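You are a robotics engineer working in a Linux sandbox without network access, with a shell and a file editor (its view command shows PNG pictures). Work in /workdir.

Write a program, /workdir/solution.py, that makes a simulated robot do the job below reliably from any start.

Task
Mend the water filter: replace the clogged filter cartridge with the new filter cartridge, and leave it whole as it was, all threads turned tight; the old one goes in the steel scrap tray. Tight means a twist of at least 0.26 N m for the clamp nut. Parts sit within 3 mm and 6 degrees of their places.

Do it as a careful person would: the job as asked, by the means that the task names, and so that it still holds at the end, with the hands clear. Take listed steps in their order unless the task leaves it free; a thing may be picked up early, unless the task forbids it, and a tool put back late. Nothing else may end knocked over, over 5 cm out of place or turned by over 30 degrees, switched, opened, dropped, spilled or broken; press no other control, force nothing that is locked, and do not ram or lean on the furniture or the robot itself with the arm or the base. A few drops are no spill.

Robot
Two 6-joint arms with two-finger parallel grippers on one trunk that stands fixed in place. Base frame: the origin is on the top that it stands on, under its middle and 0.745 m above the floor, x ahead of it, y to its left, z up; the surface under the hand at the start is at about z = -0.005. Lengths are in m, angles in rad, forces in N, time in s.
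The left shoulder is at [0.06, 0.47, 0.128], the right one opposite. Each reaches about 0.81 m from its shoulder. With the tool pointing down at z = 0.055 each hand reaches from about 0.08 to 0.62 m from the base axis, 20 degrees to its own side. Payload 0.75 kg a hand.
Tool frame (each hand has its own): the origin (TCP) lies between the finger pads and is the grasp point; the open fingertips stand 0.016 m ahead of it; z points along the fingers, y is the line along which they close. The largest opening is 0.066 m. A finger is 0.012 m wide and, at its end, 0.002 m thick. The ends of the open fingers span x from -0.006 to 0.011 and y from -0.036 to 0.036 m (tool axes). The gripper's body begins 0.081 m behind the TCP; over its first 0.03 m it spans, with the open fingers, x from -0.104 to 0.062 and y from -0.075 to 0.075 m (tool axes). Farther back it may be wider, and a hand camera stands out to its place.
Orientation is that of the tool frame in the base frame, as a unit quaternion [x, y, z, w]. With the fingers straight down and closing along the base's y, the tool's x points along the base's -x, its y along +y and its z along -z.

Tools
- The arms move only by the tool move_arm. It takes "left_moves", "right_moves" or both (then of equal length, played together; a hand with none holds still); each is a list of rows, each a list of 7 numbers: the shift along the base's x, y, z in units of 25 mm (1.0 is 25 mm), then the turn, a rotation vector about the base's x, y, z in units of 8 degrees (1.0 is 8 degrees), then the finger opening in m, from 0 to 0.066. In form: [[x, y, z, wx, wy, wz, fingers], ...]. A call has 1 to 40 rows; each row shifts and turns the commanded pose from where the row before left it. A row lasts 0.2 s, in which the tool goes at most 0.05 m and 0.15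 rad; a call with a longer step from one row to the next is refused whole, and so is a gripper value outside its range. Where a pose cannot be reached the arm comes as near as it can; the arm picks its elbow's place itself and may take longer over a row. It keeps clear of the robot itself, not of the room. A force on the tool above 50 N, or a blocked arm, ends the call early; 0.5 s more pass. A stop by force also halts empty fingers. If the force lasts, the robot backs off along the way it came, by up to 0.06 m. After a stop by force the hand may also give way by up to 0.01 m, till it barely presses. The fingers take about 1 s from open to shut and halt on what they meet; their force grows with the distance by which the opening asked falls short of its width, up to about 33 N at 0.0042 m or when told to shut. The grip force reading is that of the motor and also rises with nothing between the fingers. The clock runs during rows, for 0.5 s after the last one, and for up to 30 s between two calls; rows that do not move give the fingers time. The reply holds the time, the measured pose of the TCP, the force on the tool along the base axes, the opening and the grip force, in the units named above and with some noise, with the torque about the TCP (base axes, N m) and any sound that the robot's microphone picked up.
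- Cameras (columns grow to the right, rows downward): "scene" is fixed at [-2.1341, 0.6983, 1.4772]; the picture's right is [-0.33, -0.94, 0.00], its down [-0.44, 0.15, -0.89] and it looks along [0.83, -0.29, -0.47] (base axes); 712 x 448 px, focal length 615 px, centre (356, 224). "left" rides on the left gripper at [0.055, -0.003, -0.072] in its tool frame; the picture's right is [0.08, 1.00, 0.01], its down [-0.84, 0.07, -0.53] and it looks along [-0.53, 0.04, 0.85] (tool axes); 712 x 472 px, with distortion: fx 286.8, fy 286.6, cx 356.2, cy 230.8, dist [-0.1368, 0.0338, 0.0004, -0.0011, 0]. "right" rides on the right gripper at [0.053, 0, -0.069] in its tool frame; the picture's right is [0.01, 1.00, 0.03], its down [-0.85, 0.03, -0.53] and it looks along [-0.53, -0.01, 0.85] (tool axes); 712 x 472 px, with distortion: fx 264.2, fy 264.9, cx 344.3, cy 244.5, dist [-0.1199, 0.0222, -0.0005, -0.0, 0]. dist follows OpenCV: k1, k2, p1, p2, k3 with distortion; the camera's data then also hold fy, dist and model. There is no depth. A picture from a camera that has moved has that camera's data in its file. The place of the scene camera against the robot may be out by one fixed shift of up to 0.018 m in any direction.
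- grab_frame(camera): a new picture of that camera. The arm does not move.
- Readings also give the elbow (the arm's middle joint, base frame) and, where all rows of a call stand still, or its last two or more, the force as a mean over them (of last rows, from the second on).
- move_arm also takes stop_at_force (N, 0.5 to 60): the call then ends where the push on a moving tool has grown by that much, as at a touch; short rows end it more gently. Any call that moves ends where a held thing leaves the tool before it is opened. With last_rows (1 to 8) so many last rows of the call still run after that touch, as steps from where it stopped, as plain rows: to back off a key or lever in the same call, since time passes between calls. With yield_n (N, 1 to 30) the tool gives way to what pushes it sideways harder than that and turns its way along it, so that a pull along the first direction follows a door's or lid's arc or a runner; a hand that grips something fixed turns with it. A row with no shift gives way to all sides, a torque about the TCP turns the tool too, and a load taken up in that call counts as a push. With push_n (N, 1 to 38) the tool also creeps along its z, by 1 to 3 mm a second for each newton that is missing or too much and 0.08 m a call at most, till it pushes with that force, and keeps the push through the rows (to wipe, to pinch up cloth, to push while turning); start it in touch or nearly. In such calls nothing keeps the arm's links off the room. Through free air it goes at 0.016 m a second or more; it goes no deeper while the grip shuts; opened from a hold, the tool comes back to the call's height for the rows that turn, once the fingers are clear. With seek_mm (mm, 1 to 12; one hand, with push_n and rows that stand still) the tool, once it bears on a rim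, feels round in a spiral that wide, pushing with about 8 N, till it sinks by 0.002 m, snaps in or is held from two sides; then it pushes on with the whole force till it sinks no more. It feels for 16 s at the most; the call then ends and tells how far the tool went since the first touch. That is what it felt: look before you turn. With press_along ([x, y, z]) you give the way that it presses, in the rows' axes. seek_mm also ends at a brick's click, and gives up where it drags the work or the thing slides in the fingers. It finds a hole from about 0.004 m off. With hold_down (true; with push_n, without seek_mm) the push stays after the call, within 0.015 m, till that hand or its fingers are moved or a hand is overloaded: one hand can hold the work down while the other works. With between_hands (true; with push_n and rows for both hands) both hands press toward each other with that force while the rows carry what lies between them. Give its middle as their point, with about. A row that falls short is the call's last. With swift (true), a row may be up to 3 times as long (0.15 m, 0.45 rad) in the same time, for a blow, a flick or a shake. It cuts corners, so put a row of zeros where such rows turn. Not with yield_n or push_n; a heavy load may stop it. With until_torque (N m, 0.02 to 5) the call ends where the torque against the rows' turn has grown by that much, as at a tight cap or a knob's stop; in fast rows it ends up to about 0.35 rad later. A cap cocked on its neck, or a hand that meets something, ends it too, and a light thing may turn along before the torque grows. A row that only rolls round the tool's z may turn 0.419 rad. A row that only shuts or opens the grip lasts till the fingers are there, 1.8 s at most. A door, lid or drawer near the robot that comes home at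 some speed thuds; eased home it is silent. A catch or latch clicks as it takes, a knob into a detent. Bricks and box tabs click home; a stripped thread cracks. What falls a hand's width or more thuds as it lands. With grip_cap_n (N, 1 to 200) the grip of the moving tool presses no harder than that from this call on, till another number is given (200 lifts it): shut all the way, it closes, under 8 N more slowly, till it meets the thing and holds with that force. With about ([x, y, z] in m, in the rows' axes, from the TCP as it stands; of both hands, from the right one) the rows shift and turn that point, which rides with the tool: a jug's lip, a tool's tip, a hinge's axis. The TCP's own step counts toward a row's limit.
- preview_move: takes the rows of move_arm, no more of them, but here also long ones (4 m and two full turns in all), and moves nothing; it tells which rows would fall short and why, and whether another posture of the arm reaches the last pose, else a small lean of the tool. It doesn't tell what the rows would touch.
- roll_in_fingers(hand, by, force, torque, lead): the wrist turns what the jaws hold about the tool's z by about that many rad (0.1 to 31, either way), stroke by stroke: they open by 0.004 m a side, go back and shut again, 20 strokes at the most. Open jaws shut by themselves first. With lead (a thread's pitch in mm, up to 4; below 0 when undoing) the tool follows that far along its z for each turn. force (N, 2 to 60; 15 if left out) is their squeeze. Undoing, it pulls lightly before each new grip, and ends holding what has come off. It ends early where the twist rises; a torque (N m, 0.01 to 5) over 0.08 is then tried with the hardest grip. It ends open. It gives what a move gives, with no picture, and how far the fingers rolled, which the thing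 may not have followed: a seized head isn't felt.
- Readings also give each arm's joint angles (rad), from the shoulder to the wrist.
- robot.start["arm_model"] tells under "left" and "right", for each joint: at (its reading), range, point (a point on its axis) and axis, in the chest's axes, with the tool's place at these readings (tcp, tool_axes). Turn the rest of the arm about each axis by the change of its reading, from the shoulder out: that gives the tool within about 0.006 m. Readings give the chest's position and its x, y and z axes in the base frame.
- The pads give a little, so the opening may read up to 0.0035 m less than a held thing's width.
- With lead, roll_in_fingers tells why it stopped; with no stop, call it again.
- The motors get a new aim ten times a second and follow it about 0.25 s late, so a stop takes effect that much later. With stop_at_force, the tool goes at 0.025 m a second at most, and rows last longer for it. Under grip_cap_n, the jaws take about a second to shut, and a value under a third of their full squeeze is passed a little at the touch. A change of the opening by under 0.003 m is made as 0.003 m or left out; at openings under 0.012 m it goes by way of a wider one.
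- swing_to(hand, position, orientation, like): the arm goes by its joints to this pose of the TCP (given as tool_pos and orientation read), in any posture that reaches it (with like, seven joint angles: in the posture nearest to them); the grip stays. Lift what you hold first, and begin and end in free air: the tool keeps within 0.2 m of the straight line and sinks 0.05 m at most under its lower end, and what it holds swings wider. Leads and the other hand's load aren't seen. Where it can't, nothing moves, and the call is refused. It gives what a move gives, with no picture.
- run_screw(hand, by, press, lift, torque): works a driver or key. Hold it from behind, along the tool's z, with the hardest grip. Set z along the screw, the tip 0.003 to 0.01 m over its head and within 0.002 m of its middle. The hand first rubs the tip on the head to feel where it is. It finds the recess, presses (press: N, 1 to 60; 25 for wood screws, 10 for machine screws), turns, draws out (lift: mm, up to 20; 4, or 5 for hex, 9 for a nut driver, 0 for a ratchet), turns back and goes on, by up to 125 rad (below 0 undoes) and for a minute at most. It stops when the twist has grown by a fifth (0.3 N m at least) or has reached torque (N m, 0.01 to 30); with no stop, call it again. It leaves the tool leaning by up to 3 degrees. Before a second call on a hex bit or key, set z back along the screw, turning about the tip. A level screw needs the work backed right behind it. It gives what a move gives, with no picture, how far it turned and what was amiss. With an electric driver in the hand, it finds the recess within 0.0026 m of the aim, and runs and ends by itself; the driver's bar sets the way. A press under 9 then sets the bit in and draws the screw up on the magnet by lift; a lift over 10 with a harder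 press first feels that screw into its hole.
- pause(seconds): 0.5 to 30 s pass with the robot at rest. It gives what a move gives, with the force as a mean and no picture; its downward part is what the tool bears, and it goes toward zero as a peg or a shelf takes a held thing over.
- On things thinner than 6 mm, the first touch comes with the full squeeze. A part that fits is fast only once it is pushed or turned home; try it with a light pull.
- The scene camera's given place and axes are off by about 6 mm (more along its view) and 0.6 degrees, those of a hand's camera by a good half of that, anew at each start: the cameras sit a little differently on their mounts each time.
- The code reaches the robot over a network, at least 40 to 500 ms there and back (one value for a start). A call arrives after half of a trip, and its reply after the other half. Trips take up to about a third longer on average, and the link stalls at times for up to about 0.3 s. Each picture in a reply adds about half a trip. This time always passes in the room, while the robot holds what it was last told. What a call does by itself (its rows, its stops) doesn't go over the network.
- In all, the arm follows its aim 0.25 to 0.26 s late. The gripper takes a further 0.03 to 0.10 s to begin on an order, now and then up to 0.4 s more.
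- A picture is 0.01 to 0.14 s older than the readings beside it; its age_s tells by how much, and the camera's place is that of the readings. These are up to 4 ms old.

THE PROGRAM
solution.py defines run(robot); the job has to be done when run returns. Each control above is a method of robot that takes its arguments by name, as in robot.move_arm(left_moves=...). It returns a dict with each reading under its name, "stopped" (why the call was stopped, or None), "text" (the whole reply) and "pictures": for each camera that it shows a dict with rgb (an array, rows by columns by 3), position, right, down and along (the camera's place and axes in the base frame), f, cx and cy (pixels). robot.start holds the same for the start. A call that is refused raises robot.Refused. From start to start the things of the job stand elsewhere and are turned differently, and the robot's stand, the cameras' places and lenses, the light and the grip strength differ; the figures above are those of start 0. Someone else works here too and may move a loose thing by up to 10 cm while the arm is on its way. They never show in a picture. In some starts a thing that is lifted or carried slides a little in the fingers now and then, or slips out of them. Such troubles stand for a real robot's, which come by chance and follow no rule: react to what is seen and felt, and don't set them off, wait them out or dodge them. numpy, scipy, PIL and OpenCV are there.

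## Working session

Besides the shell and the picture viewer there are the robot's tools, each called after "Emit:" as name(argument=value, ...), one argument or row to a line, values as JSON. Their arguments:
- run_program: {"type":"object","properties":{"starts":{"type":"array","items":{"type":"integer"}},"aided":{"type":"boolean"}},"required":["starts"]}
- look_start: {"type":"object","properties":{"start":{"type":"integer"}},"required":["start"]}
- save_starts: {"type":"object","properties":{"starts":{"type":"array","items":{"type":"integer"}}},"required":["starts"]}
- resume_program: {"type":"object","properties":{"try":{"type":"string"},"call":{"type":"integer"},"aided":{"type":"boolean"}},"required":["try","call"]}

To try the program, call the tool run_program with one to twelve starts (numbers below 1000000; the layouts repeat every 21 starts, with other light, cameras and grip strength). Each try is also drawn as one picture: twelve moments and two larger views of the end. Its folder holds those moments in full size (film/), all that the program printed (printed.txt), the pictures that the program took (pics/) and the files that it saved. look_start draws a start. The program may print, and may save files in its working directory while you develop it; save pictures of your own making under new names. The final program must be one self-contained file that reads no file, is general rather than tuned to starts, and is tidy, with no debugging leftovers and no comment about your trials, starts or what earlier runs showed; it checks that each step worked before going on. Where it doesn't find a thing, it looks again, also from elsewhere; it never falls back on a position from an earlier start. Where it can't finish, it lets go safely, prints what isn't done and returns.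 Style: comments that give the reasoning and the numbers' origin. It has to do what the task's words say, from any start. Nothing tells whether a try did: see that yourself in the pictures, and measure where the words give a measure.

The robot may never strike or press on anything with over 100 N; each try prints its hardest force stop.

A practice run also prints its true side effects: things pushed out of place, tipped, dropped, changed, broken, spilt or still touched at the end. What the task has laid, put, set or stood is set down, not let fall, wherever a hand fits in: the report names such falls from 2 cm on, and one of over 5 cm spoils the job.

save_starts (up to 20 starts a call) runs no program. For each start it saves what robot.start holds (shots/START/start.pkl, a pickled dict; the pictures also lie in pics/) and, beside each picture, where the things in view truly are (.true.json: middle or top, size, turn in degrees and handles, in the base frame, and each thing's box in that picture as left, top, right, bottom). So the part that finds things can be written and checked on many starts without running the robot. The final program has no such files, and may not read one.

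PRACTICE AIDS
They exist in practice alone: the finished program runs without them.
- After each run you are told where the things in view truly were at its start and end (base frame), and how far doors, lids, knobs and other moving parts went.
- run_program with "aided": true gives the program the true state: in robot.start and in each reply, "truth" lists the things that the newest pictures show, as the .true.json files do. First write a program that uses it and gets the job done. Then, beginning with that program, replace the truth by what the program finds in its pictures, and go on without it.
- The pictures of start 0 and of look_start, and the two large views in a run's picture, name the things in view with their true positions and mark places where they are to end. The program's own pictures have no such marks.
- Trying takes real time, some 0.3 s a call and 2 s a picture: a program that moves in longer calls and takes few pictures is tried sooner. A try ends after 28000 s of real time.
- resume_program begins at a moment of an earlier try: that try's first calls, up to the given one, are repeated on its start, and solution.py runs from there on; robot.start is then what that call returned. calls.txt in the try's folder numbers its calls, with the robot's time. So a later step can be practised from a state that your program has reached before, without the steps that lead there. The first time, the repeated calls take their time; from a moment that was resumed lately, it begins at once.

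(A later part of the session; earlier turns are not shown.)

```bash
cd /workdir && cat src/55_things.py src/58_table.py src/30_view.py
```

```text
# ------------------------------------------------------------- loose things

SEEN = 0.6          # the share of a thing's outline that has to lie on edges


class Thing:
    """A loose thing: its shape, a test of its colour, and the pose in which it was last seen."""
    # How free a fit is in the thing's place (m), turn (rad), and length and width (shares).
    STANDING = (0.01, 0.01, 0.0015, 0.01, 0.01, 1e-5, 1e-5, 1e-5)
    YAWS = (0.0,)

    def __init__(self, name, shape, scale=1.0, coloured=lambda red, green, blue: True):
        self.name, self.shape, self.coloured = name, shape, coloured
        self.size = frame(scale=scale)
        corners = scale * np.vstack([piece.corners for piece in shape.pieces])
        self.radius, self.height = corners[:, 1].max(), corners[:, 2].max()
        self.middle = frame((0, 0, self.height / 2))
        self.pose = None

    def refine(self, view, pose, spread=None, reaches=(10, 6, 4, 3, 2)):
        """Fit a guessed pose to a picture. Gives a score from 0 to 1, and the pose."""
        back = inv(view.camera())

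        def moved(values):
            return pose @ self.middle @ frame(values[:3], values[3:6], np.r_[1 + values[6:], 1]) @ inv(self.middle)

        result = fit([(view, self.shape)], lambda values: [back @ moved(values) @ self.size],
                     np.zeros(8), spread or self.STANDING, reaches)
        found = moved(result.values)
        pixels = view.outline(self.shape, back @ found @ self.size)[1]
        if len(pixels) < 30:
            return 0.0, pose
        colour = np.median(view.colours((0.7 * pixels + 0.3 * pixels.mean(0))[None])[0], axis=0)
        view.fits.append((self.shape, back @ found @ self.size)); DEV['colour'] = colour  #DEV
        return result.support[0] - 0.2 * (not self.coloured(*colour)), found

    def search(self, views, places):
        """Seek the thing standing near any of the places, which lie 25 mm apart.
        Gives its pose where most pictures agree on it, or None."""
        guesses = [frame(place, (0, 0, yaw)) @ self.size for place in places for yaw in self.YAWS]
        finds = []
        for view in views:
            eye, tried = view.camera()[:3, 3], []
            reach = int(view.focal[0] * 0.017 / (eye[2] - self.height)) + 2
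            for score, guess, swung in view.slide(self.shape, guesses, reach):
                if score < 0.25 or len(tried) == 4:
                    break
                old, new = (carry(pose @ inv(self.size), (0, 0, 0.75 * self.height)) for pose in (guess, swung))
                new = eye + (new - eye) * (old[2] - eye[2]) / (new[2] - eye[2])
                if all(norm(new - other) > 0.008 for other in tried):
                    tried.append(new)
                    finds.append((*self.refine(view, stepped(guess @ inv(self.size), new - old)), view))
                    log('    find', self.name, view.index, round(score, 2), round(finds[-1][0], 2), mm(finds[-1][1][:3, 3]), DEV['colour']) if finds[-1][0] > 0.5 and len(views) == 1 else 0  #DEV
        finds = [find for find in finds if find[0] > SEEN]

        def backing(find):
            near = [other for other in finds if norm(other[1][:3, 3] - find[1][:3, 3]) < 0.012]
            return find[0] + sum(max([score - SEEN for score, _, v in near if v is view] + [0]) for view in views)

        log('    backing', self.name, [(round(backing(f), 2), mm(f[1][:2, 3]).tolist()) for f in sorted(finds, key=backing)[::-1] if f is max(finds, key=backing) or norm((f[1] - max(finds, key=backing)[1])[:2, 3]) > 0.05][:2])  #DEV
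        return max(finds, key=backing)[1] if finds else None


class Tray(Thing):
    STANDING = (0.01, 0.01, 0.0005, 0.002, 0.002, 0.1, 0.04, 0.04)
    YAWS = np.arange(0, np.pi, 10 * DEG)

    def refine(self, view, pose, spread=None, reaches=(6, 4, 3, 2)):
        """Many things have four straight edges; the tray also has table round it and none in it."""
        score, pose = super().refine(view, pose, spread, reaches)
        rim = self.shape.pieces[0].rows[None, :, :3]
        outside = [view.sees_table_through(carry(pose, rim * (1.25, 1.25, up))) for up in (0, 1)]
        inside = view.sees_table_through(carry(pose, rim * (0.8, 0.8, 1)))
        return score - 0.5 * max(0.8 - np.mean(outside[0] | outside[1]), 0) - 2 * inside.mean(), pose


class Part(Thing):
    """A part of the filter. In mm over its foot: where its bore begins and where the fingertips take
    it; seat is the height of its foot on the housing, width what lies between the pads."""
    FREE = (0.005, 0.005, 0.008, 0.05, 0.05, 1e-5, 1e-5, 1e-5)
    HELD = (0.005, 0.0015, 0.008, 0.008, 0.04, 1e-5, 1e-5, 1e-5)       # the pads set it square across

    def __init__(self, name, shape, scale, coloured, seat, width, tips, bore_at=0):
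        super().__init__(name, shape, scale, coloured)
        self.seat, self.width, self.tips, self.bore_at = np.array([seat, width, tips, bore_at]) * MM * scale
        # The pads' middle lies 2 mm off the tool's axis; only the nut, which is turned, goes on the axis.
        self.hold = frame((2 * MM * (shape is not NUT), 0, TIPS + self.tips), (0, np.pi, 0))


# ---------------------------------------------------------- room on the table

class Table:
    """What stands on the table, and how near the hands would come to it."""
    CELL = 5 * MM
    TALLEST = 0.29          # the hands start above everything
    MARGIN = 0.03
    CORNER = np.array([-0.15, -0.62])
    XS, YS = np.arange(-0.15, 0.62, CELL), np.arange(-0.62, 0.62, CELL)

    def __init__(self, housing, views):
        """Air through which a camera sees bare table is free. All else is taken to be filled."""
        self.housing, self.level = housing, housing.table
        layers = np.arange(0, self.TALLEST, 0.01)
        free = np.zeros((len(layers), len(self.XS), len(self.YS)), bool)
        for view in views:
            for layer, height in zip(free, layers):
                layer |= view.sees_table_through(grid(self.XS, self.YS, self.level + height))
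        heights = (np.cumprod(~free, axis=0).sum(0) * 0.01).astype(np.float32)
        self.heights = cv2.morphologyEx(heights, cv2.MORPH_OPEN, np.ones((3, 3)))
        self.taken = self.heights > 0
        self.forget(HOUSING, housing.pose)
        self.things = []
        self.update()

    def distances(self, mask):
        """For each cell, how far the nearest one of the mask is."""
        return cv2.distanceTransform((~mask).astype(np.uint8), cv2.DIST_L2, 5) * self.CELL

    def relief(self, shape, pose):
        heights = np.zeros_like(self.heights)
        for piece in shape.pieces:
            corners = carry(pose, piece.corners)
            cells = np.round((corners[:, :2] - self.CORNER) / self.CELL)[:, ::-1].astype(np.int32)
            top = float(corners[:, 2].max() - self.level)
            heights = np.maximum(heights, cv2.fillConvexPoly(0 * heights, cv2.convexHull(cells), top))
        return heights

    def forget(self, shape, pose):
        """Take a thing whose shape is known out of the rough map."""
        away = self.distances(self.relief(shape, pose) > 0)
        self.heights[away < 0.018] = 0

    def update(self, but=None):
        """Work out, for each cell of air, how far the nearest thing is."""
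        reliefs = [self.relief(thing.shape, thing.pose @ thing.size) for thing in self.things if thing is not but]
        heights = np.max([self.heights, self.relief(HOUSING, self.housing.pose), *reliefs], axis=0)
        self.space = self.distances(self.taken | (heights > 0))
        across = np.array([self.distances(heights > z) for z in np.arange(0, self.TALLEST + 0.1, self.CELL)])
        self.room = across = np.minimum(across, 0.1)
        for layers in range(1, 16):
            below = np.concatenate([across[:layers], across[:-layers]])
            self.room = np.minimum(self.room, np.hypot(below, np.float32(layers * self.CELL)))

    def places(self, mask, step=5):
        return grid(self.XS, self.YS, self.level)[::step, ::step][mask[::step, ::step]]

    def crowding(self, arm, pose, opening, carried=()):
        """0 where hand, forearm and carried points (tool frame) keep their distance; 1 for each touch."""
        fingers = [(0, side * (opening / 2 / MM + out), z, radius) for side in (-1, 1)
                   for out, z, radius in ((1, 12, 4), (6, -5, 9), (10, -25, 16), (15, -55, 25))]
        body = [(x, y, -96, 15) for x in (-90, -45, 0, 47) for y in (-60, 0, 60)]
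        balls = np.array(fingers + body + [(55, 0, -70, 18), (0, 0, -170, 60)]) * MM      # camera and wrist
        wrist = carry(pose, arm.wrist)
        back = arm.shoulder - wrist
        slope = np.arctan2(back[2], norm(back[:2])) + np.arccos(min(norm(back) / arm.length, 1))
        forearm = wrist + np.outer((0.05, 0.1, 0.15), np.r_[unit(back[:2]) * np.cos(slope), np.sin(slope)])
        points = np.vstack([carry(pose, [*balls[:, :3], *carried]), forearm])
        radii = np.r_[balls[:, 3], np.zeros(len(carried)), [0.04] * 3]
        cells = np.round((points - (*self.CORNER, self.level)) / self.CELL).astype(int)[:, (2, 0, 1)]
        room = self.room[tuple(np.clip(cells, 0, np.array(self.room.shape) - 1).T)] - radii
        return np.sum(np.maximum(1 - room / self.MARGIN, 0) ** 2)

    def best_yaw(self, arm, position, opening, liking=0.02, step=15):
        """The cost and heading with the most room for a hand here; by liking, the camera looks ahead."""
        choices = [(np.inf, 0.0)]
        for yaw in np.arange(-180, 180, step) * DEG:
            pose = tool_pose(position, yaw)
            if abs(arm.wrist_turn(pose)) < 155 * DEG:
                choices.append((self.crowding(arm, pose, opening) + liking * abs(yaw), yaw))
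        return min(choices)

    def travel(self, arm, goal):
        """Up, across and down to the goal, no higher than the things in the way ask for."""
        self.update(but=arm.part)
        carried = ()
        if arm.part:
            carried = carry(arm.held @ arm.part.size, arm.part.shape.pieces[0].corners[::8])
        start, choices = arm.pose, []
        lowest = max(start[2, 3], goal[2, 3])
        for height in np.arange(lowest, max(0.36, lowest + MM), 0.02):
            stops = [arm.within_reach(above(pose, height - pose[2, 3])) for pose in (start, goal)] + [goal]
            crowding = sum(self.crowding(arm, pose, max(arm.opening, arm.fingers), carried)
                           for pose in arm.way([start] + stops)[1:-1])
            choices.append((crowding + 5 * (height - lowest), height, stops))
        log('  travel', arm.side, mm(goal[:3, 3]), round(heading(goal) / DEG), 'cost %.2f height %.3f' % min(choices)[:2])  #DEV
        arm.go(*min(choices)[2])


# ------------------------------------------------------------------- seeing

class View:
    """One picture of a hand camera, with the arm's readings at that moment."""

    def __init__(self, arm, picture):
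        self.arm, self.reading, self.joints, self.opening = arm, arm.reading, arm.joints, arm.opening
        self.rgb = cv2.GaussianBlur(np.array(picture['rgb'], np.uint8), (0, 0), 0.6)
        self.focal = np.array([picture['f'], picture.get('fy', picture['f'])])
        self.centre = np.array([picture['cx'], picture['cy']]) - 0.5    # array indices name pixel middles
        self.distortion = picture.get('dist', np.zeros(5))
        self.told = self.told_pose(picture)
        self.jacobian = arm.kinematics(self.joints)[1]
        self.covers = []            # (shape, its pose in the camera frame) of things that hide others
        self.block_fingers()

    @staticmethod
    def told_pose(picture):
        axes = np.c_[picture['right'], picture['down'], picture['along']]
        return frame(picture['position'], rotation_vector(axes))

    def tool(self, errors=None):
        """The true pose of the tool. The camera's data give the reading with more digits."""
        return self.arm.corrected(self.told @ inv(self.arm.told_mount), self.jacobian, errors)

    def camera(self, errors=None):
        return self.tool(errors) @ self.arm.mount(errors)

    def pixels(self, points):
        """Where points of the camera frame are in the picture; far outside, if it can't show them."""
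        depth = np.maximum(points[..., 2], 1e-4)
        x, y = np.clip(points[..., 0] / depth, -3, 3), np.clip(points[..., 1] / depth, -3, 3)
        k1, k2, p1, p2, k3 = self.distortion
        r = x * x + y * y
        gain = np.where(r < 3.5, 1 + r * (k1 + r * (k2 + r * k3)), 2)
        bent = np.stack([x * gain + 2 * p1 * x * y + p2 * (r + 2 * x * x),
                         y * gain + 2 * p2 * x * y + p1 * (r + 2 * y * y)], -1)
        return bent * self.focal + self.centre

    def block_fingers(self):
        self.mount = self.arm.mount()
        self.blocked = np.zeros(self.rgb.shape[:2], np.uint8)
        for side in (-1, 1):
            hull = Fingers(self.opening).placed(Fingers.HULL, side)
            points = carry(inv(self.mount), np.linspace(hull[:, None], hull[None], 9).reshape(-1, 3))
            points = points[norm(points[:, :2], axis=1) < 1.85 * points[:, 2]]
            cv2.fillConvexPoly(self.blocked, cv2.convexHull(self.pixels(points).astype(np.int32)), 1)
        self.blocked = cv2.dilate(self.blocked, np.ones((9, 9), np.uint8))

    def inside(self, pixels):
        height, width = self.blocked.shape
        return np.all((pixels > 3) & (pixels < (width - 4, height - 4)), axis=-1)

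    def shows(self, pixels):
        inside = self.inside(pixels)
        column, row = np.moveaxis(np.where(inside[..., None], pixels, 0).astype(int), -1, 0)
        return inside & (self.blocked[row, column] == 0)

    def project(self, points):
        """The pixels of points in the base frame."""
        return self.pixels(carry(inv(self.camera()), points))

    def colours(self, pixels):
        return cv2.remap(self.rgb, pixels.astype(np.float32), None, cv2.INTER_LINEAR,
                         borderMode=cv2.BORDER_REPLICATE).astype(np.float32)

    def looks(self):
        """For each pixel two figures of tint and one of brightness, and how fast its colour changes."""
        soft = np.log(cv2.GaussianBlur(self.rgb.astype(np.float32), (0, 0), 1.4) + 8)
        slope = np.hypot(cv2.Sobel(soft, -1, 1, 0), cv2.Sobel(soft, -1, 0, 1)).max(2) / 8
        return np.dstack([-np.diff(soft, axis=2), soft.mean(2)]), slope

    def bare(self):
        """A mask of the large, smooth patches with the table's tint, in light or shadow."""
        (looks, slope), usual = self.looks(), self.arm.table_looks
        depth = looks[..., :2] @ usual[:2] / (usual[:2] @ usual[:2])     # sheen pales it, shadow deepens it
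        hue = looks[..., :2] @ unit(usual[1::-1] * (1, -1))
        alike = (np.abs(hue) < 0.09) & (np.abs(depth - 1.05) < 0.55) & (looks[..., 2] < usual[2] + 0.6)
        mask = cv2.erode((alike & (slope < 0.05) & (self.blocked == 0)).astype(np.uint8), np.ones((3, 3)))
        _, labels, statistics, _ = cv2.connectedComponentsWithStats(mask, connectivity=4)
        return mask * (statistics[:, cv2.CC_STAT_AREA] > 1500)[labels]

    def sees_table_through(self, points):
        return cv2.remap(self.bare, self.project(points).astype(np.float32), None, cv2.INTER_NEAREST) > 0

    def outline(self, shape, pose):
        """The visible edge points of a shape (pose: in the camera frame), their pixels and normals."""
        rows = shape.outline(inv(pose)[:3, 3])
        points = carry(pose, rows[:, :3])
        pixels = self.pixels(points)
        along = unit(self.pixels(carry(pose, rows[:, :3] + 1e-4 * rows[:, 3:])) - pixels)
        # The camera looks out from between the pads' planes, so the fingers hide nothing in there.
        between = np.abs(carry(self.mount, points)[:, 1]) < self.opening / 2 + 3 * MM
        seen = np.where(between | isinstance(shape, Fingers), self.inside(pixels), self.shows(pixels))
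        for cover, place in self.covers:
            if cover is not shape:
                back = inv(place)
                seen &= ~cover.hides(carry(back, points), back[:3, 3], 1.5 * MM)
        return rows[seen, :3], pixels[seen], along[seen, ::-1] * (-1, 1)

    def edges(self, pixels, normals, reach):
        """For each point, how far along its normal the clearest edge lies, and its strength."""
        steps = np.arange(-reach - 1, reach + 1.1, 0.5)
        lines = pixels[:, None] + steps[:, None] * normals[:, None]
        beside = normals[:, None, ::-1] * (-1, 1)
        profile = sum(self.colours(lines + k * beside) for k in (-1, 0, 1)) / 3
        slope = norm(profile[:, 2:] - profile[:, :-2], axis=2)
        before, here, after, steps = slope[:, :-2], slope[:, 1:-1], slope[:, 2:], steps[2:-2]
        peaks = here * ((here >= before) & (here >= after))
        best = np.arange(len(pixels)), np.argmax(peaks * np.exp(-0.5 * (steps / reach) ** 2), axis=1)
        bend = np.minimum(before[best] - 2 * here[best] + after[best], -1e-6)
        return steps[best[1]] + 0.25 * np.clip((before[best] - after[best]) / bend, -1, 1), peaks[best]

    def edge_maps(self, border):
        """For eight directions: how much of an edge with that normal lies at or beside each pixel."""
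        soft = cv2.GaussianBlur(self.rgb.astype(np.float32), (0, 0), 0.8)
        dx, dy = cv2.Sobel(soft, -1, 1, 0, scale=1 / 8), cv2.Sobel(soft, -1, 0, 1, scale=1 / 8)
        xx, xy, yy = (dx * dx).sum(2), (dx * dy).sum(2), (dy * dy).sum(2)
        maps = []
        for angle in np.arange(8) * np.pi / 8:
            c, s = float(np.cos(angle)), float(np.sin(angle))
            across = np.abs(c * c * xx + 2 * c * s * xy + s * s * yy)
            edge = np.clip((np.sqrt(across) - 1.5 * np.sqrt(np.abs(xx + yy - across))) / 8, 0, 1)
            edge = cv2.GaussianBlur(cv2.dilate(edge, np.ones((3, 3))), (0, 0), 1.2)
            edge[self.blocked > 0] = 0.2        # what is hidden speaks neither for nor against
            maps.append(np.pad(edge, border, constant_values=0.2))
        return maps

    def slide(self, shape, guesses, reach):
        """Slide the outline of each guessed pose (base frame) over the picture, by up to reach pixels.
        Gives, best first: the score (0 to 1), the guess, and the guess swung round the camera to
        where it matched."""
        maps, camera, found = self.edge_maps(reach), self.camera(), []
        back = inv(camera)
        for guess in guesses:
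            points, pixels, normals = self.outline(shape, back @ guess)
            if len(points) < 30:
                continue
            kinds = np.round(np.arctan2(normals[:, 1], normals[:, 0]) * 8 / np.pi).astype(int) % 8
            score = sum(maps[kind][row:row + 2 * reach + 1, column:column + 2 * reach + 1]
                        for (column, row), kind in zip(np.round(pixels).astype(int), kinds)) / len(points)
            shift = np.array(np.unravel_index(score.argmax(), score.shape))[::-1] - reach
            found.append((score.max(), guess, carry(back @ guess, points).mean(0), shift))
        for score, guess, middle, shift in sorted(found, key=lambda entry: -entry[0]):
            swing = np.cross(unit(middle), self.ray(self.pixels(middle) + shift))
            yield score, guess, camera @ frame(turn=swing) @ back @ guess

    def ray(self, pixel):
        point = np.r_[(pixel - self.centre) / self.focal, 1]
        for _ in range(8):
            point[:2] += (pixel - self.pixels(point)) / self.focal
        return unit(point)


Fit = collections.namedtuple('Fit', 'values support count')


def fit(sightings, poses, start, spread, reaches=(6, 4, 3, 2), prior=None, guesses=None):
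    """Adjust some values till the shapes' outlines lie on the pictures' edges.

    sightings: pairs of view and shape. poses(values): each shape's pose in its camera frame.
    The values are drawn toward `prior` as far as `spread` says. Edges are sought within each
    of the reaches (pixels) in turn, at first round the `guesses` if there are any.
    Support is, for each sighting, the share of its outline that found an edge."""
    values, spread = np.array(start, float), np.array(spread, float)
    prior = values.copy() if prior is None else prior
    for reach in reaches:
        matches = []
        for (view, shape), pose in zip(sightings, guesses or poses(values)):
            points, pixels, normals = view.outline(shape, pose)
            shift, strength = view.edges(pixels, normals, reach) if len(points) else np.zeros((2, 0))
            matches.append((view, points, pixels + shift[:, None] * normals, normals, strength > 3))
        found = np.concatenate([match[4] for match in matches])

        def misses(trial):
            return np.concatenate([((view.pixels(carry(pose, points)) - edge) * normals).sum(1)
                                   for (view, points, edge, normals, _), pose in zip(matches, poses(trial))])

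        # Gauss-Newton. Edges far from the outline belong to something else and count little.
        for tolerance in (50, 10, 3) if guesses else (reach / 3, reach / 4):
            miss = misses(values)
            slopes = np.array([misses(values + step) - miss for step in np.diag(spread * 1e-3)]) * 1e3
            weighted = slopes * found / (1 + (miss / tolerance) ** 2)
            values -= spread * np.linalg.solve(weighted @ slopes.T + np.eye(len(values)),
                                               weighted @ miss + (values - prior) / spread)
        guesses = None
    counts = [len(match[1]) for match in matches]
    hits = np.split(found & (np.abs(misses(values)) < 1), np.cumsum(counts)[:-1])
    return Fit(values, np.array([hit.sum() / max(len(hit), 1) for hit in hits]), np.array(counts))
```

```bash
cd /workdir && cat src/10_geom.py src/20_shapes.py src/50_survey.py
```

```text
import collections
import functools

import cv2
import numpy as np
from scipy.spatial.transform import Rotation
import pickle, time, traceback  #DEV
cv2.setNumThreads(1); np.set_printoptions(suppress=True, precision=4, linewidth=200)  #DEV
DEV = dict(log=[], views=[], truth=None, t=0, calls=0, state={})  #DEV
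def log(*a): DEV['log'].append('[%d %.0fs v%d] ' % (DEV['calls'], DEV['t'], len(DEV['views']) - 1) + ' '.join(str(x) for x in a))  #DEV
def mm(v): return (np.asarray(v) * 1000).round(1)  #DEV

MM = 0.001
DEG = np.pi / 180
inv = np.linalg.inv
norm = np.linalg.norm


class Mishap(Exception):
    """A step did not work; it is worth looking afresh and trying it again."""


class Trouble(Exception):
    """The job cannot go on."""


# ----------------------------------------------------------------- geometry

def rotation(vector):
    return cv2.Rodrigues(np.array(vector, float))[0]


def rotation_vector(matrix):
    return Rotation.from_matrix(matrix).as_rotvec()


def frame(position=(0, 0, 0), turn=(0, 0, 0), scale=1.0):
    """A 4x4 frame from a place, a rotation vector and a scale (one, or one per axis)."""
    result = np.eye(4)
    result[:3, :3] = rotation(turn) * scale
    result[:3, 3] = position
    return result


def carry(pose, points):
    return np.asarray(points) @ pose[:3, :3].T + pose[:3, 3]


def gap(to, start):
    """Shift and turn (base axes) that lead from one pose to another."""
    return np.r_[to[:3, 3] - start[:3, 3], rotation_vector(to[:3, :3] @ start[:3, :3].T)]


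def stepped(pose, step):
    """The pose after a shift and, if given, a turn about its own origin (base axes)."""
    result = pose.copy()
    result[:3, 3] += step[:3]
    if len(step) > 3:
        result[:3, :3] = rotation(step[3:]) @ pose[:3, :3]
    return result


def unit(vectors):
    return vectors / (norm(vectors, axis=-1, keepdims=True) + 1e-12)


def wrapped(angle):
    return (angle + np.pi) % (2 * np.pi) - np.pi


def tool_pose(position, yaw, pitch=0.0):
    """Fingers down. The camera looks toward the heading yaw; pitch raises its gaze."""
    return frame(position, (0, 0, yaw)) @ frame(turn=(0, np.pi - pitch, 0))


def heading(pose):
    return np.arctan2(-pose[0, 1], pose[1, 1])


def above(pose, height):
    return stepped(pose, (0, 0, height))


def tilt(pose):
    """The angle between a frame's z and the upright."""
    return np.arctan2(norm(pose[:2, 2]), pose[2, 2])


def grid(xs, ys, z):
    x, y = np.meshgrid(xs, ys, indexing='ij')
    return np.stack([x, y, np.full_like(x, z)], -1)


# ------------------------------------------------------------------- shapes

class Drum:
    """A cylinder round z, given in mm. `shows` names its edges that are clear in a picture: t and f
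    the outline of its top and foot, s that of its sides, r the whole rim of an end that is in view."""

    def __init__(self, radius, foot, top, shows='tfs', at=(0, 0), solid=True):
        self.radius, self.foot, self.top = radius * MM, foot * MM, top * MM
        self.at, self.shows, self.solid = np.r_[at, 0] * MM, shows, solid
        angles = np.linspace(0, 2 * np.pi, int(16 + 2 * radius), endpoint=False)
        self.out = np.c_[np.cos(angles), np.sin(angles), 0 * angles]
        self.rims = [np.c_[self.at + self.out * self.radius + (0, 0, z), np.cross((0, 0, 1), self.out)]
                     for z in (self.foot, self.top)]
        self.corners = np.vstack(self.rims)[:, :3]

    def outline(self, eye):
        """Rows of point and direction of the edges seen from the eye."""
        eye = eye - self.at
        near = self.out @ eye > self.radius
        rows = [rim[((near != in_view) & (letter in self.shows)) | (in_view and 'r' in self.shows)]
                for rim, letter, in_view in zip(self.rims, 'ft', (eye[2] < self.foot, eye[2] > self.top))]
        distance = norm(eye[:2])
        if 's' in self.shows and distance > 1.5 * self.radius:
            rise = np.outer(np.arange(self.foot + 2 * MM, self.top - MM, 3 * MM), (0, 0, 1, 0, 0, 0))
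            for side in (-1, 1):
                angle = np.arctan2(eye[1], eye[0]) + side * np.arccos(self.radius / distance)
                x, y = self.at[:2] + self.radius * np.array([np.cos(angle), np.sin(angle)])
                rows.append(rise + (x, y, 0, 0, 0, 1))
        return np.vstack(rows)

    def hides(self, points, eye, margin):
        """Which points have this drum between them and the eye."""
        ray = eye - points + 1e-9
        ends = (np.array([[self.foot + 0.2 * MM], [self.top - 0.2 * MM]]) - points[:, 2]) / ray[:, 2]
        first, last = np.maximum(ends.min(0), 0), np.minimum(ends.max(0), 1)
        start, ray = (points - self.at)[:, :2], ray[:, :2]
        nearest = np.clip(-(start * ray).sum(1) / (ray * ray).sum(1), first, last)
        return (last > first) & (norm(start + nearest[:, None] * ray, axis=1) < self.radius + margin)


class Block:
    """A box with rounded edges, given in mm. Its foot lies in shadow and is not used."""
    solid = False

    def __init__(self, low, high, rounding):
        self.rounding = rounding * MM
        self.ends = {-1: np.array(low) * MM + self.rounding, 1: np.array(high) * MM - self.rounding}
        self.corners = np.array(np.meshgrid(*zip(low, high))).reshape(3, -1).T * MM

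    def outline(self, eye):
        rows = []
        for axis, along in enumerate(np.eye(3)):
            i, j = (axis + 1) % 3, (axis + 2) % 3
            steps = np.arange(self.ends[-1][axis] + 2 * MM, self.ends[1][axis] - 2 * MM, 4 * MM)
            for si, sj in ((-1, -1), (-1, 1), (1, -1), (1, 1)):
                corner, out = np.zeros(3), np.zeros(3)
                corner[[i, j]], out[[i, j]] = (self.ends[si][i], self.ends[sj][j]), (si, sj)
                facing = (eye - corner) * out > 0
                if facing[i] != facing[j] and out[2] >= 0:
                    side = unit(np.cross(along, eye - corner))
                    points = corner + side * np.sign(side @ out) * self.rounding + np.outer(steps, along)
                    rows.append(np.c_[points, np.tile(along, (len(steps), 1))])
        return np.vstack(rows)


class Rim:
    """The straight stretches of an open box's rim, given in mm."""
    solid = False

    def __init__(self, length, width, height):
        self.corners = np.array([(1, 1, 2), (-1, 1, 2), (-1, -1, 2), (1, -1, 2)]) * (length, width, height) * MM / 2
        sides = np.roll(self.corners, 1, axis=0) - self.corners
        self.rows = np.array([np.r_[corner + share * side, unit(side)]
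                              for corner, side in zip(self.corners, sides) for share in np.linspace(0.15, 0.85, 16)])

    def outline(self, eye):
        return self.rows


class Shape:
    """A rigid thing made of such pieces."""

    def __init__(self, *pieces):
        self.pieces = pieces

    def outline(self, eye):
        rows = []
        for piece in self.pieces:
            edges = piece.outline(eye)
            rows.append(edges[~self.hides(edges[:, :3], eye, 0.3 * MM, piece)])
        return np.vstack(rows)

    def hides(self, points, eye, margin, but=None):
        hidden = np.zeros(len(points), bool)
        for piece in self.pieces:
            if piece.solid and piece is not but and len(points):
                hidden |= piece.hides(points, eye, margin)
        return hidden


class Fingers:
    """The straight outline edges of both fingers in the tool frame: tip, back and outer front.
    The figures (mm; y counts from the pad) were measured in the hand cameras' pictures."""
    EDGES = (((0, -0.1, 15.9), (6.8, -0.1, 15.9), 12),
             ((-2.2, 0.1, 14.2), (-21.8, 5.6, -40), 25),
             ((8.55, 2.43, 14.7), (16.6, 19.6, -25), 25))
    HULL = ((-2, 0, 16), (8.5, 0, 16), (8.5, 2, 16), (-29, 8, -60), (17, 20, -25), (17, 4, -25),
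            (30, 6, -42), (30, 28, -42), (32, 7, -62), (32, 30, -62))

    def __init__(self, opening):
        self.opening = opening

    def placed(self, points, side):
        return (np.array(points) * MM + (0, self.opening / 2, 0)) * (1, side, 1)

    def outline(self, eye):
        rows = []
        for side in (-1, 1):
            for start, end, count in self.EDGES:
                start, end = self.placed((start, end), side)
                rows.append(np.c_[np.linspace(start, end, count), np.tile(unit(end - start), (count, 1))])
        return np.vstack(rows)


def bore(radius, foot, top):
    return Drum(radius, foot, top, 'r', solid=False)


# The filter's shapes at their middle size, measured in hand camera pictures. All of them
# share one scale, which is fitted anew each time. The housing's frame lies on its top face,
# on the axis of the tie rod; a loose thing's frame lies in the middle of its foot.
HOUSING_HEIGHT = 46 * MM
ROD_LENGTH = 102 * MM
HOUSING = Shape(Block((-60, -55, -46), (140, 55, 0), 4),
                Drum(17.6, 0, 12, 't', (95.3, -21.9)),        # gauge
                Drum(8.2, 0, 7.4, 't', (80, 32)),             # blue and red hose fittings
                Drum(8.2, 0, 7.4, 't', (115.2, 32)),
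                Drum(5, 7.4, 24, '', (80, 32)),
                Drum(5, 7.4, 24, '', (115.2, 32)),
                Drum(34.5, 0, 6, 'r', solid=False),           # ring round the bowl's foot
                Drum(4, 0, 101, ''))                          # tie rod
WHOLE = Shape(*HOUSING.pieces, Drum(30, 3, 76, ''), Drum(14, 77, 90), Drum(18.3, 99, 111), bore(4.2, 91, 111))
CARTRIDGE = Shape(Drum(22, 0, 5, 'rtf'), Drum(21.3, 5, 50, 's'), Drum(22, 50, 55, 'rtf'), bore(4.5, 0, 55))
BAFFLE = Shape(Drum(21, 0, 5, 'tf'), Drum(12, 5, 16, 'rts'), bore(4.5, 0, 16))
BOWL = Shape(Drum(29, 0, 77, 'rtfs', solid=False), Drum(29, 72, 77, 'f', solid=False), bore(4.5, 72, 77),
             Drum(28.5, 0, 77, ''))
COLLAR = Shape(Drum(14, 0, 13), bore(4.5, 0, 13))
NUT = Shape(Drum(11, 0, 8, 'fs'), Drum(18.3, 8, 20), bore(4.2, 0, 20))
TRAY = Shape(Rim(131, 110, 30))                               # each of its sides may be 7 % off


# ------------------------------------------------------- the filter's housing

class Housing:
    """The filter's housing is bolted down, so it also serves to calibrate the arms."""

    def __init__(self, values):
        self.values = np.array(values, float)        # x, y, z, yaw, scale
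        self.sightings = []                          # view, shape, its place in the housing's frame

    @staticmethod
    def placed(values):
        return frame(values[:3], (0, 0, values[3]), values[4])

    @property
    def pose(self):
        return self.placed(self.values)

    @property
    def scale(self):
        return self.values[4]

    @property
    def table(self):
        return self.values[2] - HOUSING_HEIGHT * self.scale

    def match(self, view, reach):
        """The whole filter's pose in the camera frame, when the camera's place is only roughly known."""
        guesses = [self.placed(self.values + (0, 0, lift, turn * DEG, 0))
                   for turn in range(-9, 10, 3) for lift in (-0.015, 0, 0.015)]
        pose = inv(view.camera()) @ next(view.slide(WHOLE, guesses, reach), [self.pose])[-1]
        result = fit([(view, WHOLE)], lambda v: [pose @ frame(v[:3], v[3:])], np.zeros(6),
                     [0.02] * 3 + [0.08] * 3, (8, 6, 4, 3, 2))
        good = result.support[0] if result.count[0] > 150 else 0
        return good, pose @ frame(result.values[:3], result.values[3:])

    @classmethod
    def find(cls, views):
        """Try each blue patch of about the housing's size, either way round."""
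        cell = 2 * MM
        xs, ys = np.arange(-0.05, 0.55, cell), np.arange(-0.5, 0.5, cell)
        best = 0.6, None
        for view in views:
            pixels = view.project(grid(xs, ys, HOUSING_HEIGHT))
            red, green, blue = np.moveaxis(cv2.blur(view.colours(pixels), (3, 3)), -1, 0)
            patch = (view.shows(pixels) & (np.maximum(blue, green) > 1.15 * red + 2)).astype(np.uint8)
            patch = cv2.morphologyEx(patch, cv2.MORPH_OPEN, np.ones((3, 3)))
            for contour in cv2.findContours(patch, cv2.RETR_EXTERNAL, cv2.CHAIN_APPROX_SIMPLE)[0]:
                corners = cv2.boxPoints(cv2.minAreaRect(contour))[:, ::-1] * cell + (xs[0], ys[0])
                short, long = sorted((corners[1] - corners[0], corners[2] - corners[1]), key=norm)
                if not (0.16 < norm(long) < 0.27 and 0.08 < norm(short) < 0.16):
                    continue
                for way in (unit(long), -unit(long)):
                    # The rod stands 40 mm from the middle of the top.
                    guess = cls([*(corners.mean(0) - 0.04 * way), HOUSING_HEIGHT, np.arctan2(way[1], way[0]), 1])
                    support, pose = guess.match(view, 30)
                    log('housing guess', guess.values, support)  #DEV
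                    if support > best[0]:
                        pose = view.camera() @ pose
                        best = support, cls([*pose[:3, 3], np.arctan2(pose[1, 0], pose[0, 0]), 1])
            if best[0] > 0.75:
                break
        return best[1]

    def add_views(self, views):
        """Calibrate with those pictures that show the filter whole."""
        matches = [(view, *self.match(view, 50)) for view in views]
        log('match', np.round([m[1] for m in matches], 2))  #DEV
        matches = [(view, pose) for view, support, pose in matches if support > 0.7]
        self.sightings += [(view, WHOLE, np.eye(4)) for view, _ in matches]
        self.calibrate([pose for _, pose in matches])

    def calibrate(self, newest=()):
        """Fit the housing's place and size and the arms' errors to all sightings at once; `newest` are
        the poses at which the last of them matched. The fingers' outlines hold each camera's seat."""
        views = list(dict.fromkeys(view for view, _, _ in self.sightings))
        arms = list(dict.fromkeys(view.arm for view in views))
        hands = [view for arm in arms for view in [v for v in views if v.arm is arm][:4]]

        def poses(values):
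            errors = dict(zip(arms, np.split(values[5:], len(arms))))
            seen = {view: inv(view.camera(errors[view.arm])) @ self.placed(values) for view in views}
            return ([inv(view.arm.mount(errors[view.arm])) for view in hands]
                    + [seen[view] @ place for view, _, place in self.sightings])

        start = np.concatenate([self.values] + [arm.errors for arm in arms])
        guesses = poses(start)[:-len(newest)] + newest if newest else None
        result = fit([(view, Fingers(view.opening)) for view in hands] + [entry[:2] for entry in self.sightings],
                     poses, start, np.r_[0.05, 0.05, 0.05, 0.2, 0.1, np.tile(Arm.ERROR_SPREAD, len(arms))],
                     (3, 3, 2, 2), np.r_[self.values, 0 * start[5:]], guesses)
        self.values = result.values[:5]
        for arm, errors in zip(arms, np.split(result.values[5:], len(arms))):
            arm.errors = errors
            log('cal', arm.side, (errors[:10] / DEG).round(2), mm(errors[10:13]), (errors[13:] / DEG).round(2))  #DEV
        log('housing', self.values, result.support[len(hands):].round(2))  #DEV


def find_mount(arm, views):
    """Fit the camera's seat on the hand to the fingers' outlines."""
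    def poses(values):
        return [inv(arm.mount(np.r_[arm.errors[:10], values]))] * len(views)

    sightings = [(view, Fingers(view.opening)) for view in views]
    result = fit(sightings, poses, arm.errors[10:], Arm.ERROR_SPREAD[10:], (25, 18, 12, 8, 5, 3, 2))
    arm.errors[10:] = result.values
    log('mount', arm.side, mm(result.values[:3]), (result.values[3:] / DEG).round(2), result.support.round(2))  #DEV
    for view in views:
        view.block_fingers()


def find_table_looks(arm, views):
    """The table has the commonest tint that a camera sees in front of the robot, greys apart."""
    samples = []
    for view in views:
        pixels = view.project(grid(np.arange(0.05, 0.45, 0.01), np.arange(-0.35, 0.35, 0.01), 0))
        column, row = pixels[view.shows(pixels)].astype(int).T
        samples.append(view.looks()[0][row, column])
    samples = np.vstack(samples)
    depth = norm(samples[:, :2], axis=1)
    usual = np.median(samples[depth > np.median(depth)], axis=0)
    for _ in range(3):
        usual = np.median(samples[norm((samples - usual)[:, :2], axis=1) < 0.15], axis=0)
    arm.table_looks = usual
```

```bash
cd /workdir && sed -n '/tighten_nut/,$p' runs/008_start2/log.txt | grep -v find | cut -c1-190
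```

```text
[411 750s v67] ===== tighten_nut []
[411 750s v67]   travel left [269.9 220.1  63.6] 0 cost 0.00 height 0.178
[413 754s v68]   spot clamp nut 0.94 [269.9 220.   -2.2] moved [ 0.1 -0.1 -0.1] tilt 0.6 [27. 26. 24.]
[415 758s v68]   trim 2 [-0.5 -0.7 -1.5] [ 0.   0.1 -0.5] lag [ 0.3 -3.5  1.8] 1.8
[420 765s v68]   sink 5 [-0.4  0.7  0.4] [0.1 0.1 0.1] lag [ 0.4 -2.5  2.4] pressed -0.6 [ 0.4 -1.5  2.2]
[421 767s v68]   grip clamp nut -1.0
[423 769s v69]   held clamp nut 0.78 [ 1.   0.  -0.7] change [0.6 0.  0.1] tilt [-1.5 -0. ] open -1.0
[423 769s v69]   travel left [146.2 182.  191.8] 0 cost 0.00 height 0.192
[425 773s v70]   held clamp nut 0.76 [ 1.3 -0.1 -1. ] change [ 0.4 -0.1 -0.3] tilt [-2.4  0.1] open -1.0
[428 778s v70]   trim 3 [ 0.5 -0.4  0.1] [ 0.1 -0.   0.1] lag [ 1.1 -3.8  4.2] 4.2
[431 783s v70]   sink 3 [-0.3  1.8 -6.2] [0.9 0.2 0. ] lag [ 0.4 -0.6 -2.2] pressed 6.4 [ 0.7 -1.8 13.8]
[431 783s v70]   STIR 2.5 left 5.2
[432 788s v70]   sink 0 [-0.   1.4 -6.1] [ 0.9  0.4 -0.1] lag [ 0.7 -1.  -2.2] pressed 6.4 [-1.3  1.5 10.6]
[432 788s v70]   STIR 4.0 left 5.1
[434 794s v70]   sink 1 [ 1.2  0.1 -1.5] [ 0.2  0.2 -0. ] lag [ 2.5 -2.2  0.5] pressed 3.7 [-1.5 -0.4 10.3]
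[436 802s v70]   stroke 94.6 twist 0.04 lag [ 2.1 -2.   3.5] -0.4 [-1.6  0.7 -1.1] 34.4 z 156.2 turn -134.53895469662646
[437 802s v71] clamp nut [0.15, 0.182, 0.147] tilt 0 yaw 154.0
[441 811s v71]   trim 2 [-0.1 -0.3  1.9] [-0.5  0.3 -0.2] lag [ 1.3 -5.6 10. ] 4.2
[444 822s v71]   stroke 93.7 twist 0.04 lag [ 1.3 -5.2  3.9] -0.3 [-1.8  5.2  0.1] 34.4 z 153.3 turn -134.51732608401147
[445 822s v72] clamp nut [0.15, 0.182, 0.146] tilt 0 yaw -115.0
[449 831s v72]   trim 2 [0.  0.1 1.7] [-0.2 -0.1 -0. ] lag [ 1.2 -5.5 10.8] 4.2
[452 842s v72]   stroke 92.8 twist 0.04 lag [ 1.  -5.7  3.8] -0.3 [-1.9  4.7  0.4] 34.0 z 153.2 turn -134.76866267827324
[453 842s v73] clamp nut [0.15, 0.182, 0.145] tilt 0 yaw -25.0
[457 851s v73]   trim 2 [-0.   0.7  1.2] [ 0.2  0.1 -0.2] lag [-0.  -5.2  8.6] 4.2
[460 862s v73]   stroke 91.8 twist 0.02 lag [-1.  -5.4  3.8] -0.7 [-1.   3.3  2.2] 34.0 z 153.3 turn -134.66486113937617
[461 862s v74] clamp nut [0.15, 0.182, 0.145] tilt 0 yaw 67.0
[465 871s v74]   trim 2 [-0.3 -0.5  1.6] [-0.4 -0.2 -0.1] lag [ 1.2 -4.8 10.4] 4.2
[468 882s v74]   stroke 90.9 twist 0.08 lag [ 1.9 -4.6  3.9] -0.5 [-1.5  2.6  2.2] 34.0 z 151.1 turn -134.18658597133768
[469 882s v75] clamp nut [0.15, 0.182, 0.144] tilt 0 yaw 158.0
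[473 890s v75]   trim 2 [-0.5 -0.5  1. ] [-0.1  0.1  0.1] lag [ 0.1 -5.7  7.9] 4.2
[476 902s v75]   stroke 90.0 twist 0.09 lag [ 0.9 -5.4  3.9] -0.3 [-1.8  1.7  1.8] 34.0 z 150.8 turn -134.57407026132245
[477 902s v76] clamp nut [0.15, 0.182, 0.143] tilt 0 yaw -110.0
[480 909s v76]   trim 1 [-0.2  0.8  1.5] [-0.2 -0.   0.1] lag [ 0.7 -4.7  7.2] 4.2
[483 920s v76]   stroke 89.0 twist 0.03 lag [ 0.1 -5.   3.9] -0.7 [-0.2  0.8  2.1] 33.7 z 149.1 turn -134.24733523134665
[484 920s v77] clamp nut [0.15, 0.182, 0.142] tilt 0 yaw -18.0
[488 928s v77]   trim 2 [-0.1  0.3  1.9] [-0.3  0.   0. ] lag [ 0.8 -4.8  9.8] 4.2
[491 939s v77]   stroke 88.1 twist 0.03 lag [ 0.4 -4.9  3.9] -0.5 [-0.6 -1.2  1.8] 33.3 z 147.8 turn -134.7798167621437
[492 939s v78] clamp nut [0.15, 0.182, 0.141] tilt 0 yaw 74.0
[497 950s v78]   trim 3 [0.1 0.5 0.1] [-0.2 -0.1  0.1] lag [ 1.7 -5.1  9.1] 4.2
[500 956s v78]    > move_arm stopped in row 10 (left hand): the torque grew by the amount asked; the commanded pose is now the measured one {'stopped in row 10 (left hand)': 'the torque grew
[500 956s v78]   STOPPED left stopped in row 10 (left hand): the torque grew by the amount asked; the commanded pose is now the measured one [ 1.9 -5.7  2.7] [0.7 1.  2.3]
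[500 956s v78]   stroke 87.1 twist -0.33 lag [0. 0. 0.] 0.0 [0.7 1.  2.3] 32.9 z 150.0 turn 73.81432031647427
[501 956s v79] clamp nut [0.15, 0.182, 0.141] tilt 0 yaw 14.0
[504 961s v79]   trim 1 [-0.1 -0.9  1.8] [-0.2 -0.  -0.2] lag [-0.7 -1.8  1.1] 4.2
[506 964s v79]   wind 0 twist 0.33 turn 135.1 lag -4.7 34.4
[507 965s v79]   wind 1 twist 0.43 turn 133.8 lag -5.7 34.4
[508 967s v79]   wind 2 twist 0.54 turn 131.9 lag -6.0 34.4
[509 968s v79]   wind 3 twist 0.59 turn 130.2 lag -6.6 34.4
[510 970s v79]   wind 4 twist 0.62 turn 128.4 lag -7.1 34.4
[511 970s v80] clamp nut [0.15, 0.182, 0.141] tilt 0 yaw 7.0
[512 972s v80]   wind 5 twist 0.69 turn 126.2 lag -7.3 34.4
[513 973s v80]   wind 6 twist 0.73 turn 124.4 lag -7.7 34.4
[514 974s v80]   wind 7 twist 0.87 turn 122.5 lag -8.1 34.4
[515 976s v80]   wind 8 twist 0.83 turn 120.6 lag -8.5 34.4
[516 977s v80]   wind 9 twist 0.96 turn 118.5 lag -8.7 34.4
[517 977s v81] clamp nut [0.15, 0.182, 0.141] tilt 0 yaw -2.0
[518 979s v81]   wind 10 twist 0.98 turn 116.4 lag -8.9 34.4
[519 981s v81]   wind 11 twist 1.01 turn 114.4 lag -9.2 34.4
[520 982s v81]   wind 12 twist 1.08 turn 112.7 lag -9.8 34.4
[521 984s v81]   wind 13 twist 1.04 turn 110.4 lag -9.8 34.4
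[522 985s v81]   wind 14 twist 1.00 turn 107.7 lag -9.4 34.4
[523 985s v82] clamp nut [0.15, 0.182, 0.141] tilt 0 yaw -8.0
[524 987s v82]   wind 15 twist 0.95 turn 105.1 lag -9.1 34.0
[525 988s v82]   wind 16 twist 0.95 turn 102.4 lag -8.8 34.0
[526 990s v82]   wind 17 twist 0.80 turn 99.6 lag -8.3 34.0
[527 991s v82]   wind 18 twist 0.84 turn 97.3 lag -8.4 33.7
[528 992s v82]   wind 19 twist 0.69 turn 94.1 lag -7.5 33.3
[529 992s v83] clamp nut [0.15, 0.182, 0.141] tilt 0 yaw -11.0
[530 994s v83]   wind 20 twist 0.68 turn 91.4 lag -7.3 32.9
[531 996s v83]   wind 21 twist 0.46 turn 87.8 lag -6.1 32.2
[532 998s v83]   wind 22 twist 0.59 turn 86.3 lag -6.9 31.8
[533 999s v83]   wind 23 twist 0.61 turn 84.4 lag -7.3 31.4
[534 1000s v83]   wind 24 twist 0.89 turn 83.7 lag -8.8 31.4
[535 1000s v84] clamp nut [0.15, 0.182, 0.141] tilt 0 yaw -12.0
[536 1002s v84]   wind 25 twist 1.09 turn 82.6 lag -10.0 31.4
[537 1004s v84]   wind 26 twist 1.20 turn 81.2 lag -10.9 31.8
[538 1005s v84]   wind 27 twist 1.34 turn 79.8 lag -11.8 31.8
[539 1007s v84]   wind 28 twist 1.41 turn 78.0 lag -12.3 31.8
[540 1008s v84]   wind 29 twist 1.41 turn 76.1 lag -12.6 31.8
[541 1008s v85] clamp nut [0.15, 0.182, 0.141] tilt 0 yaw -18.0
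[544 1014s v85]   travel left [220. 290. 350.] 0 cost 0.00 height 0.350
[545 1018s v85] cpu 35.642989495
```

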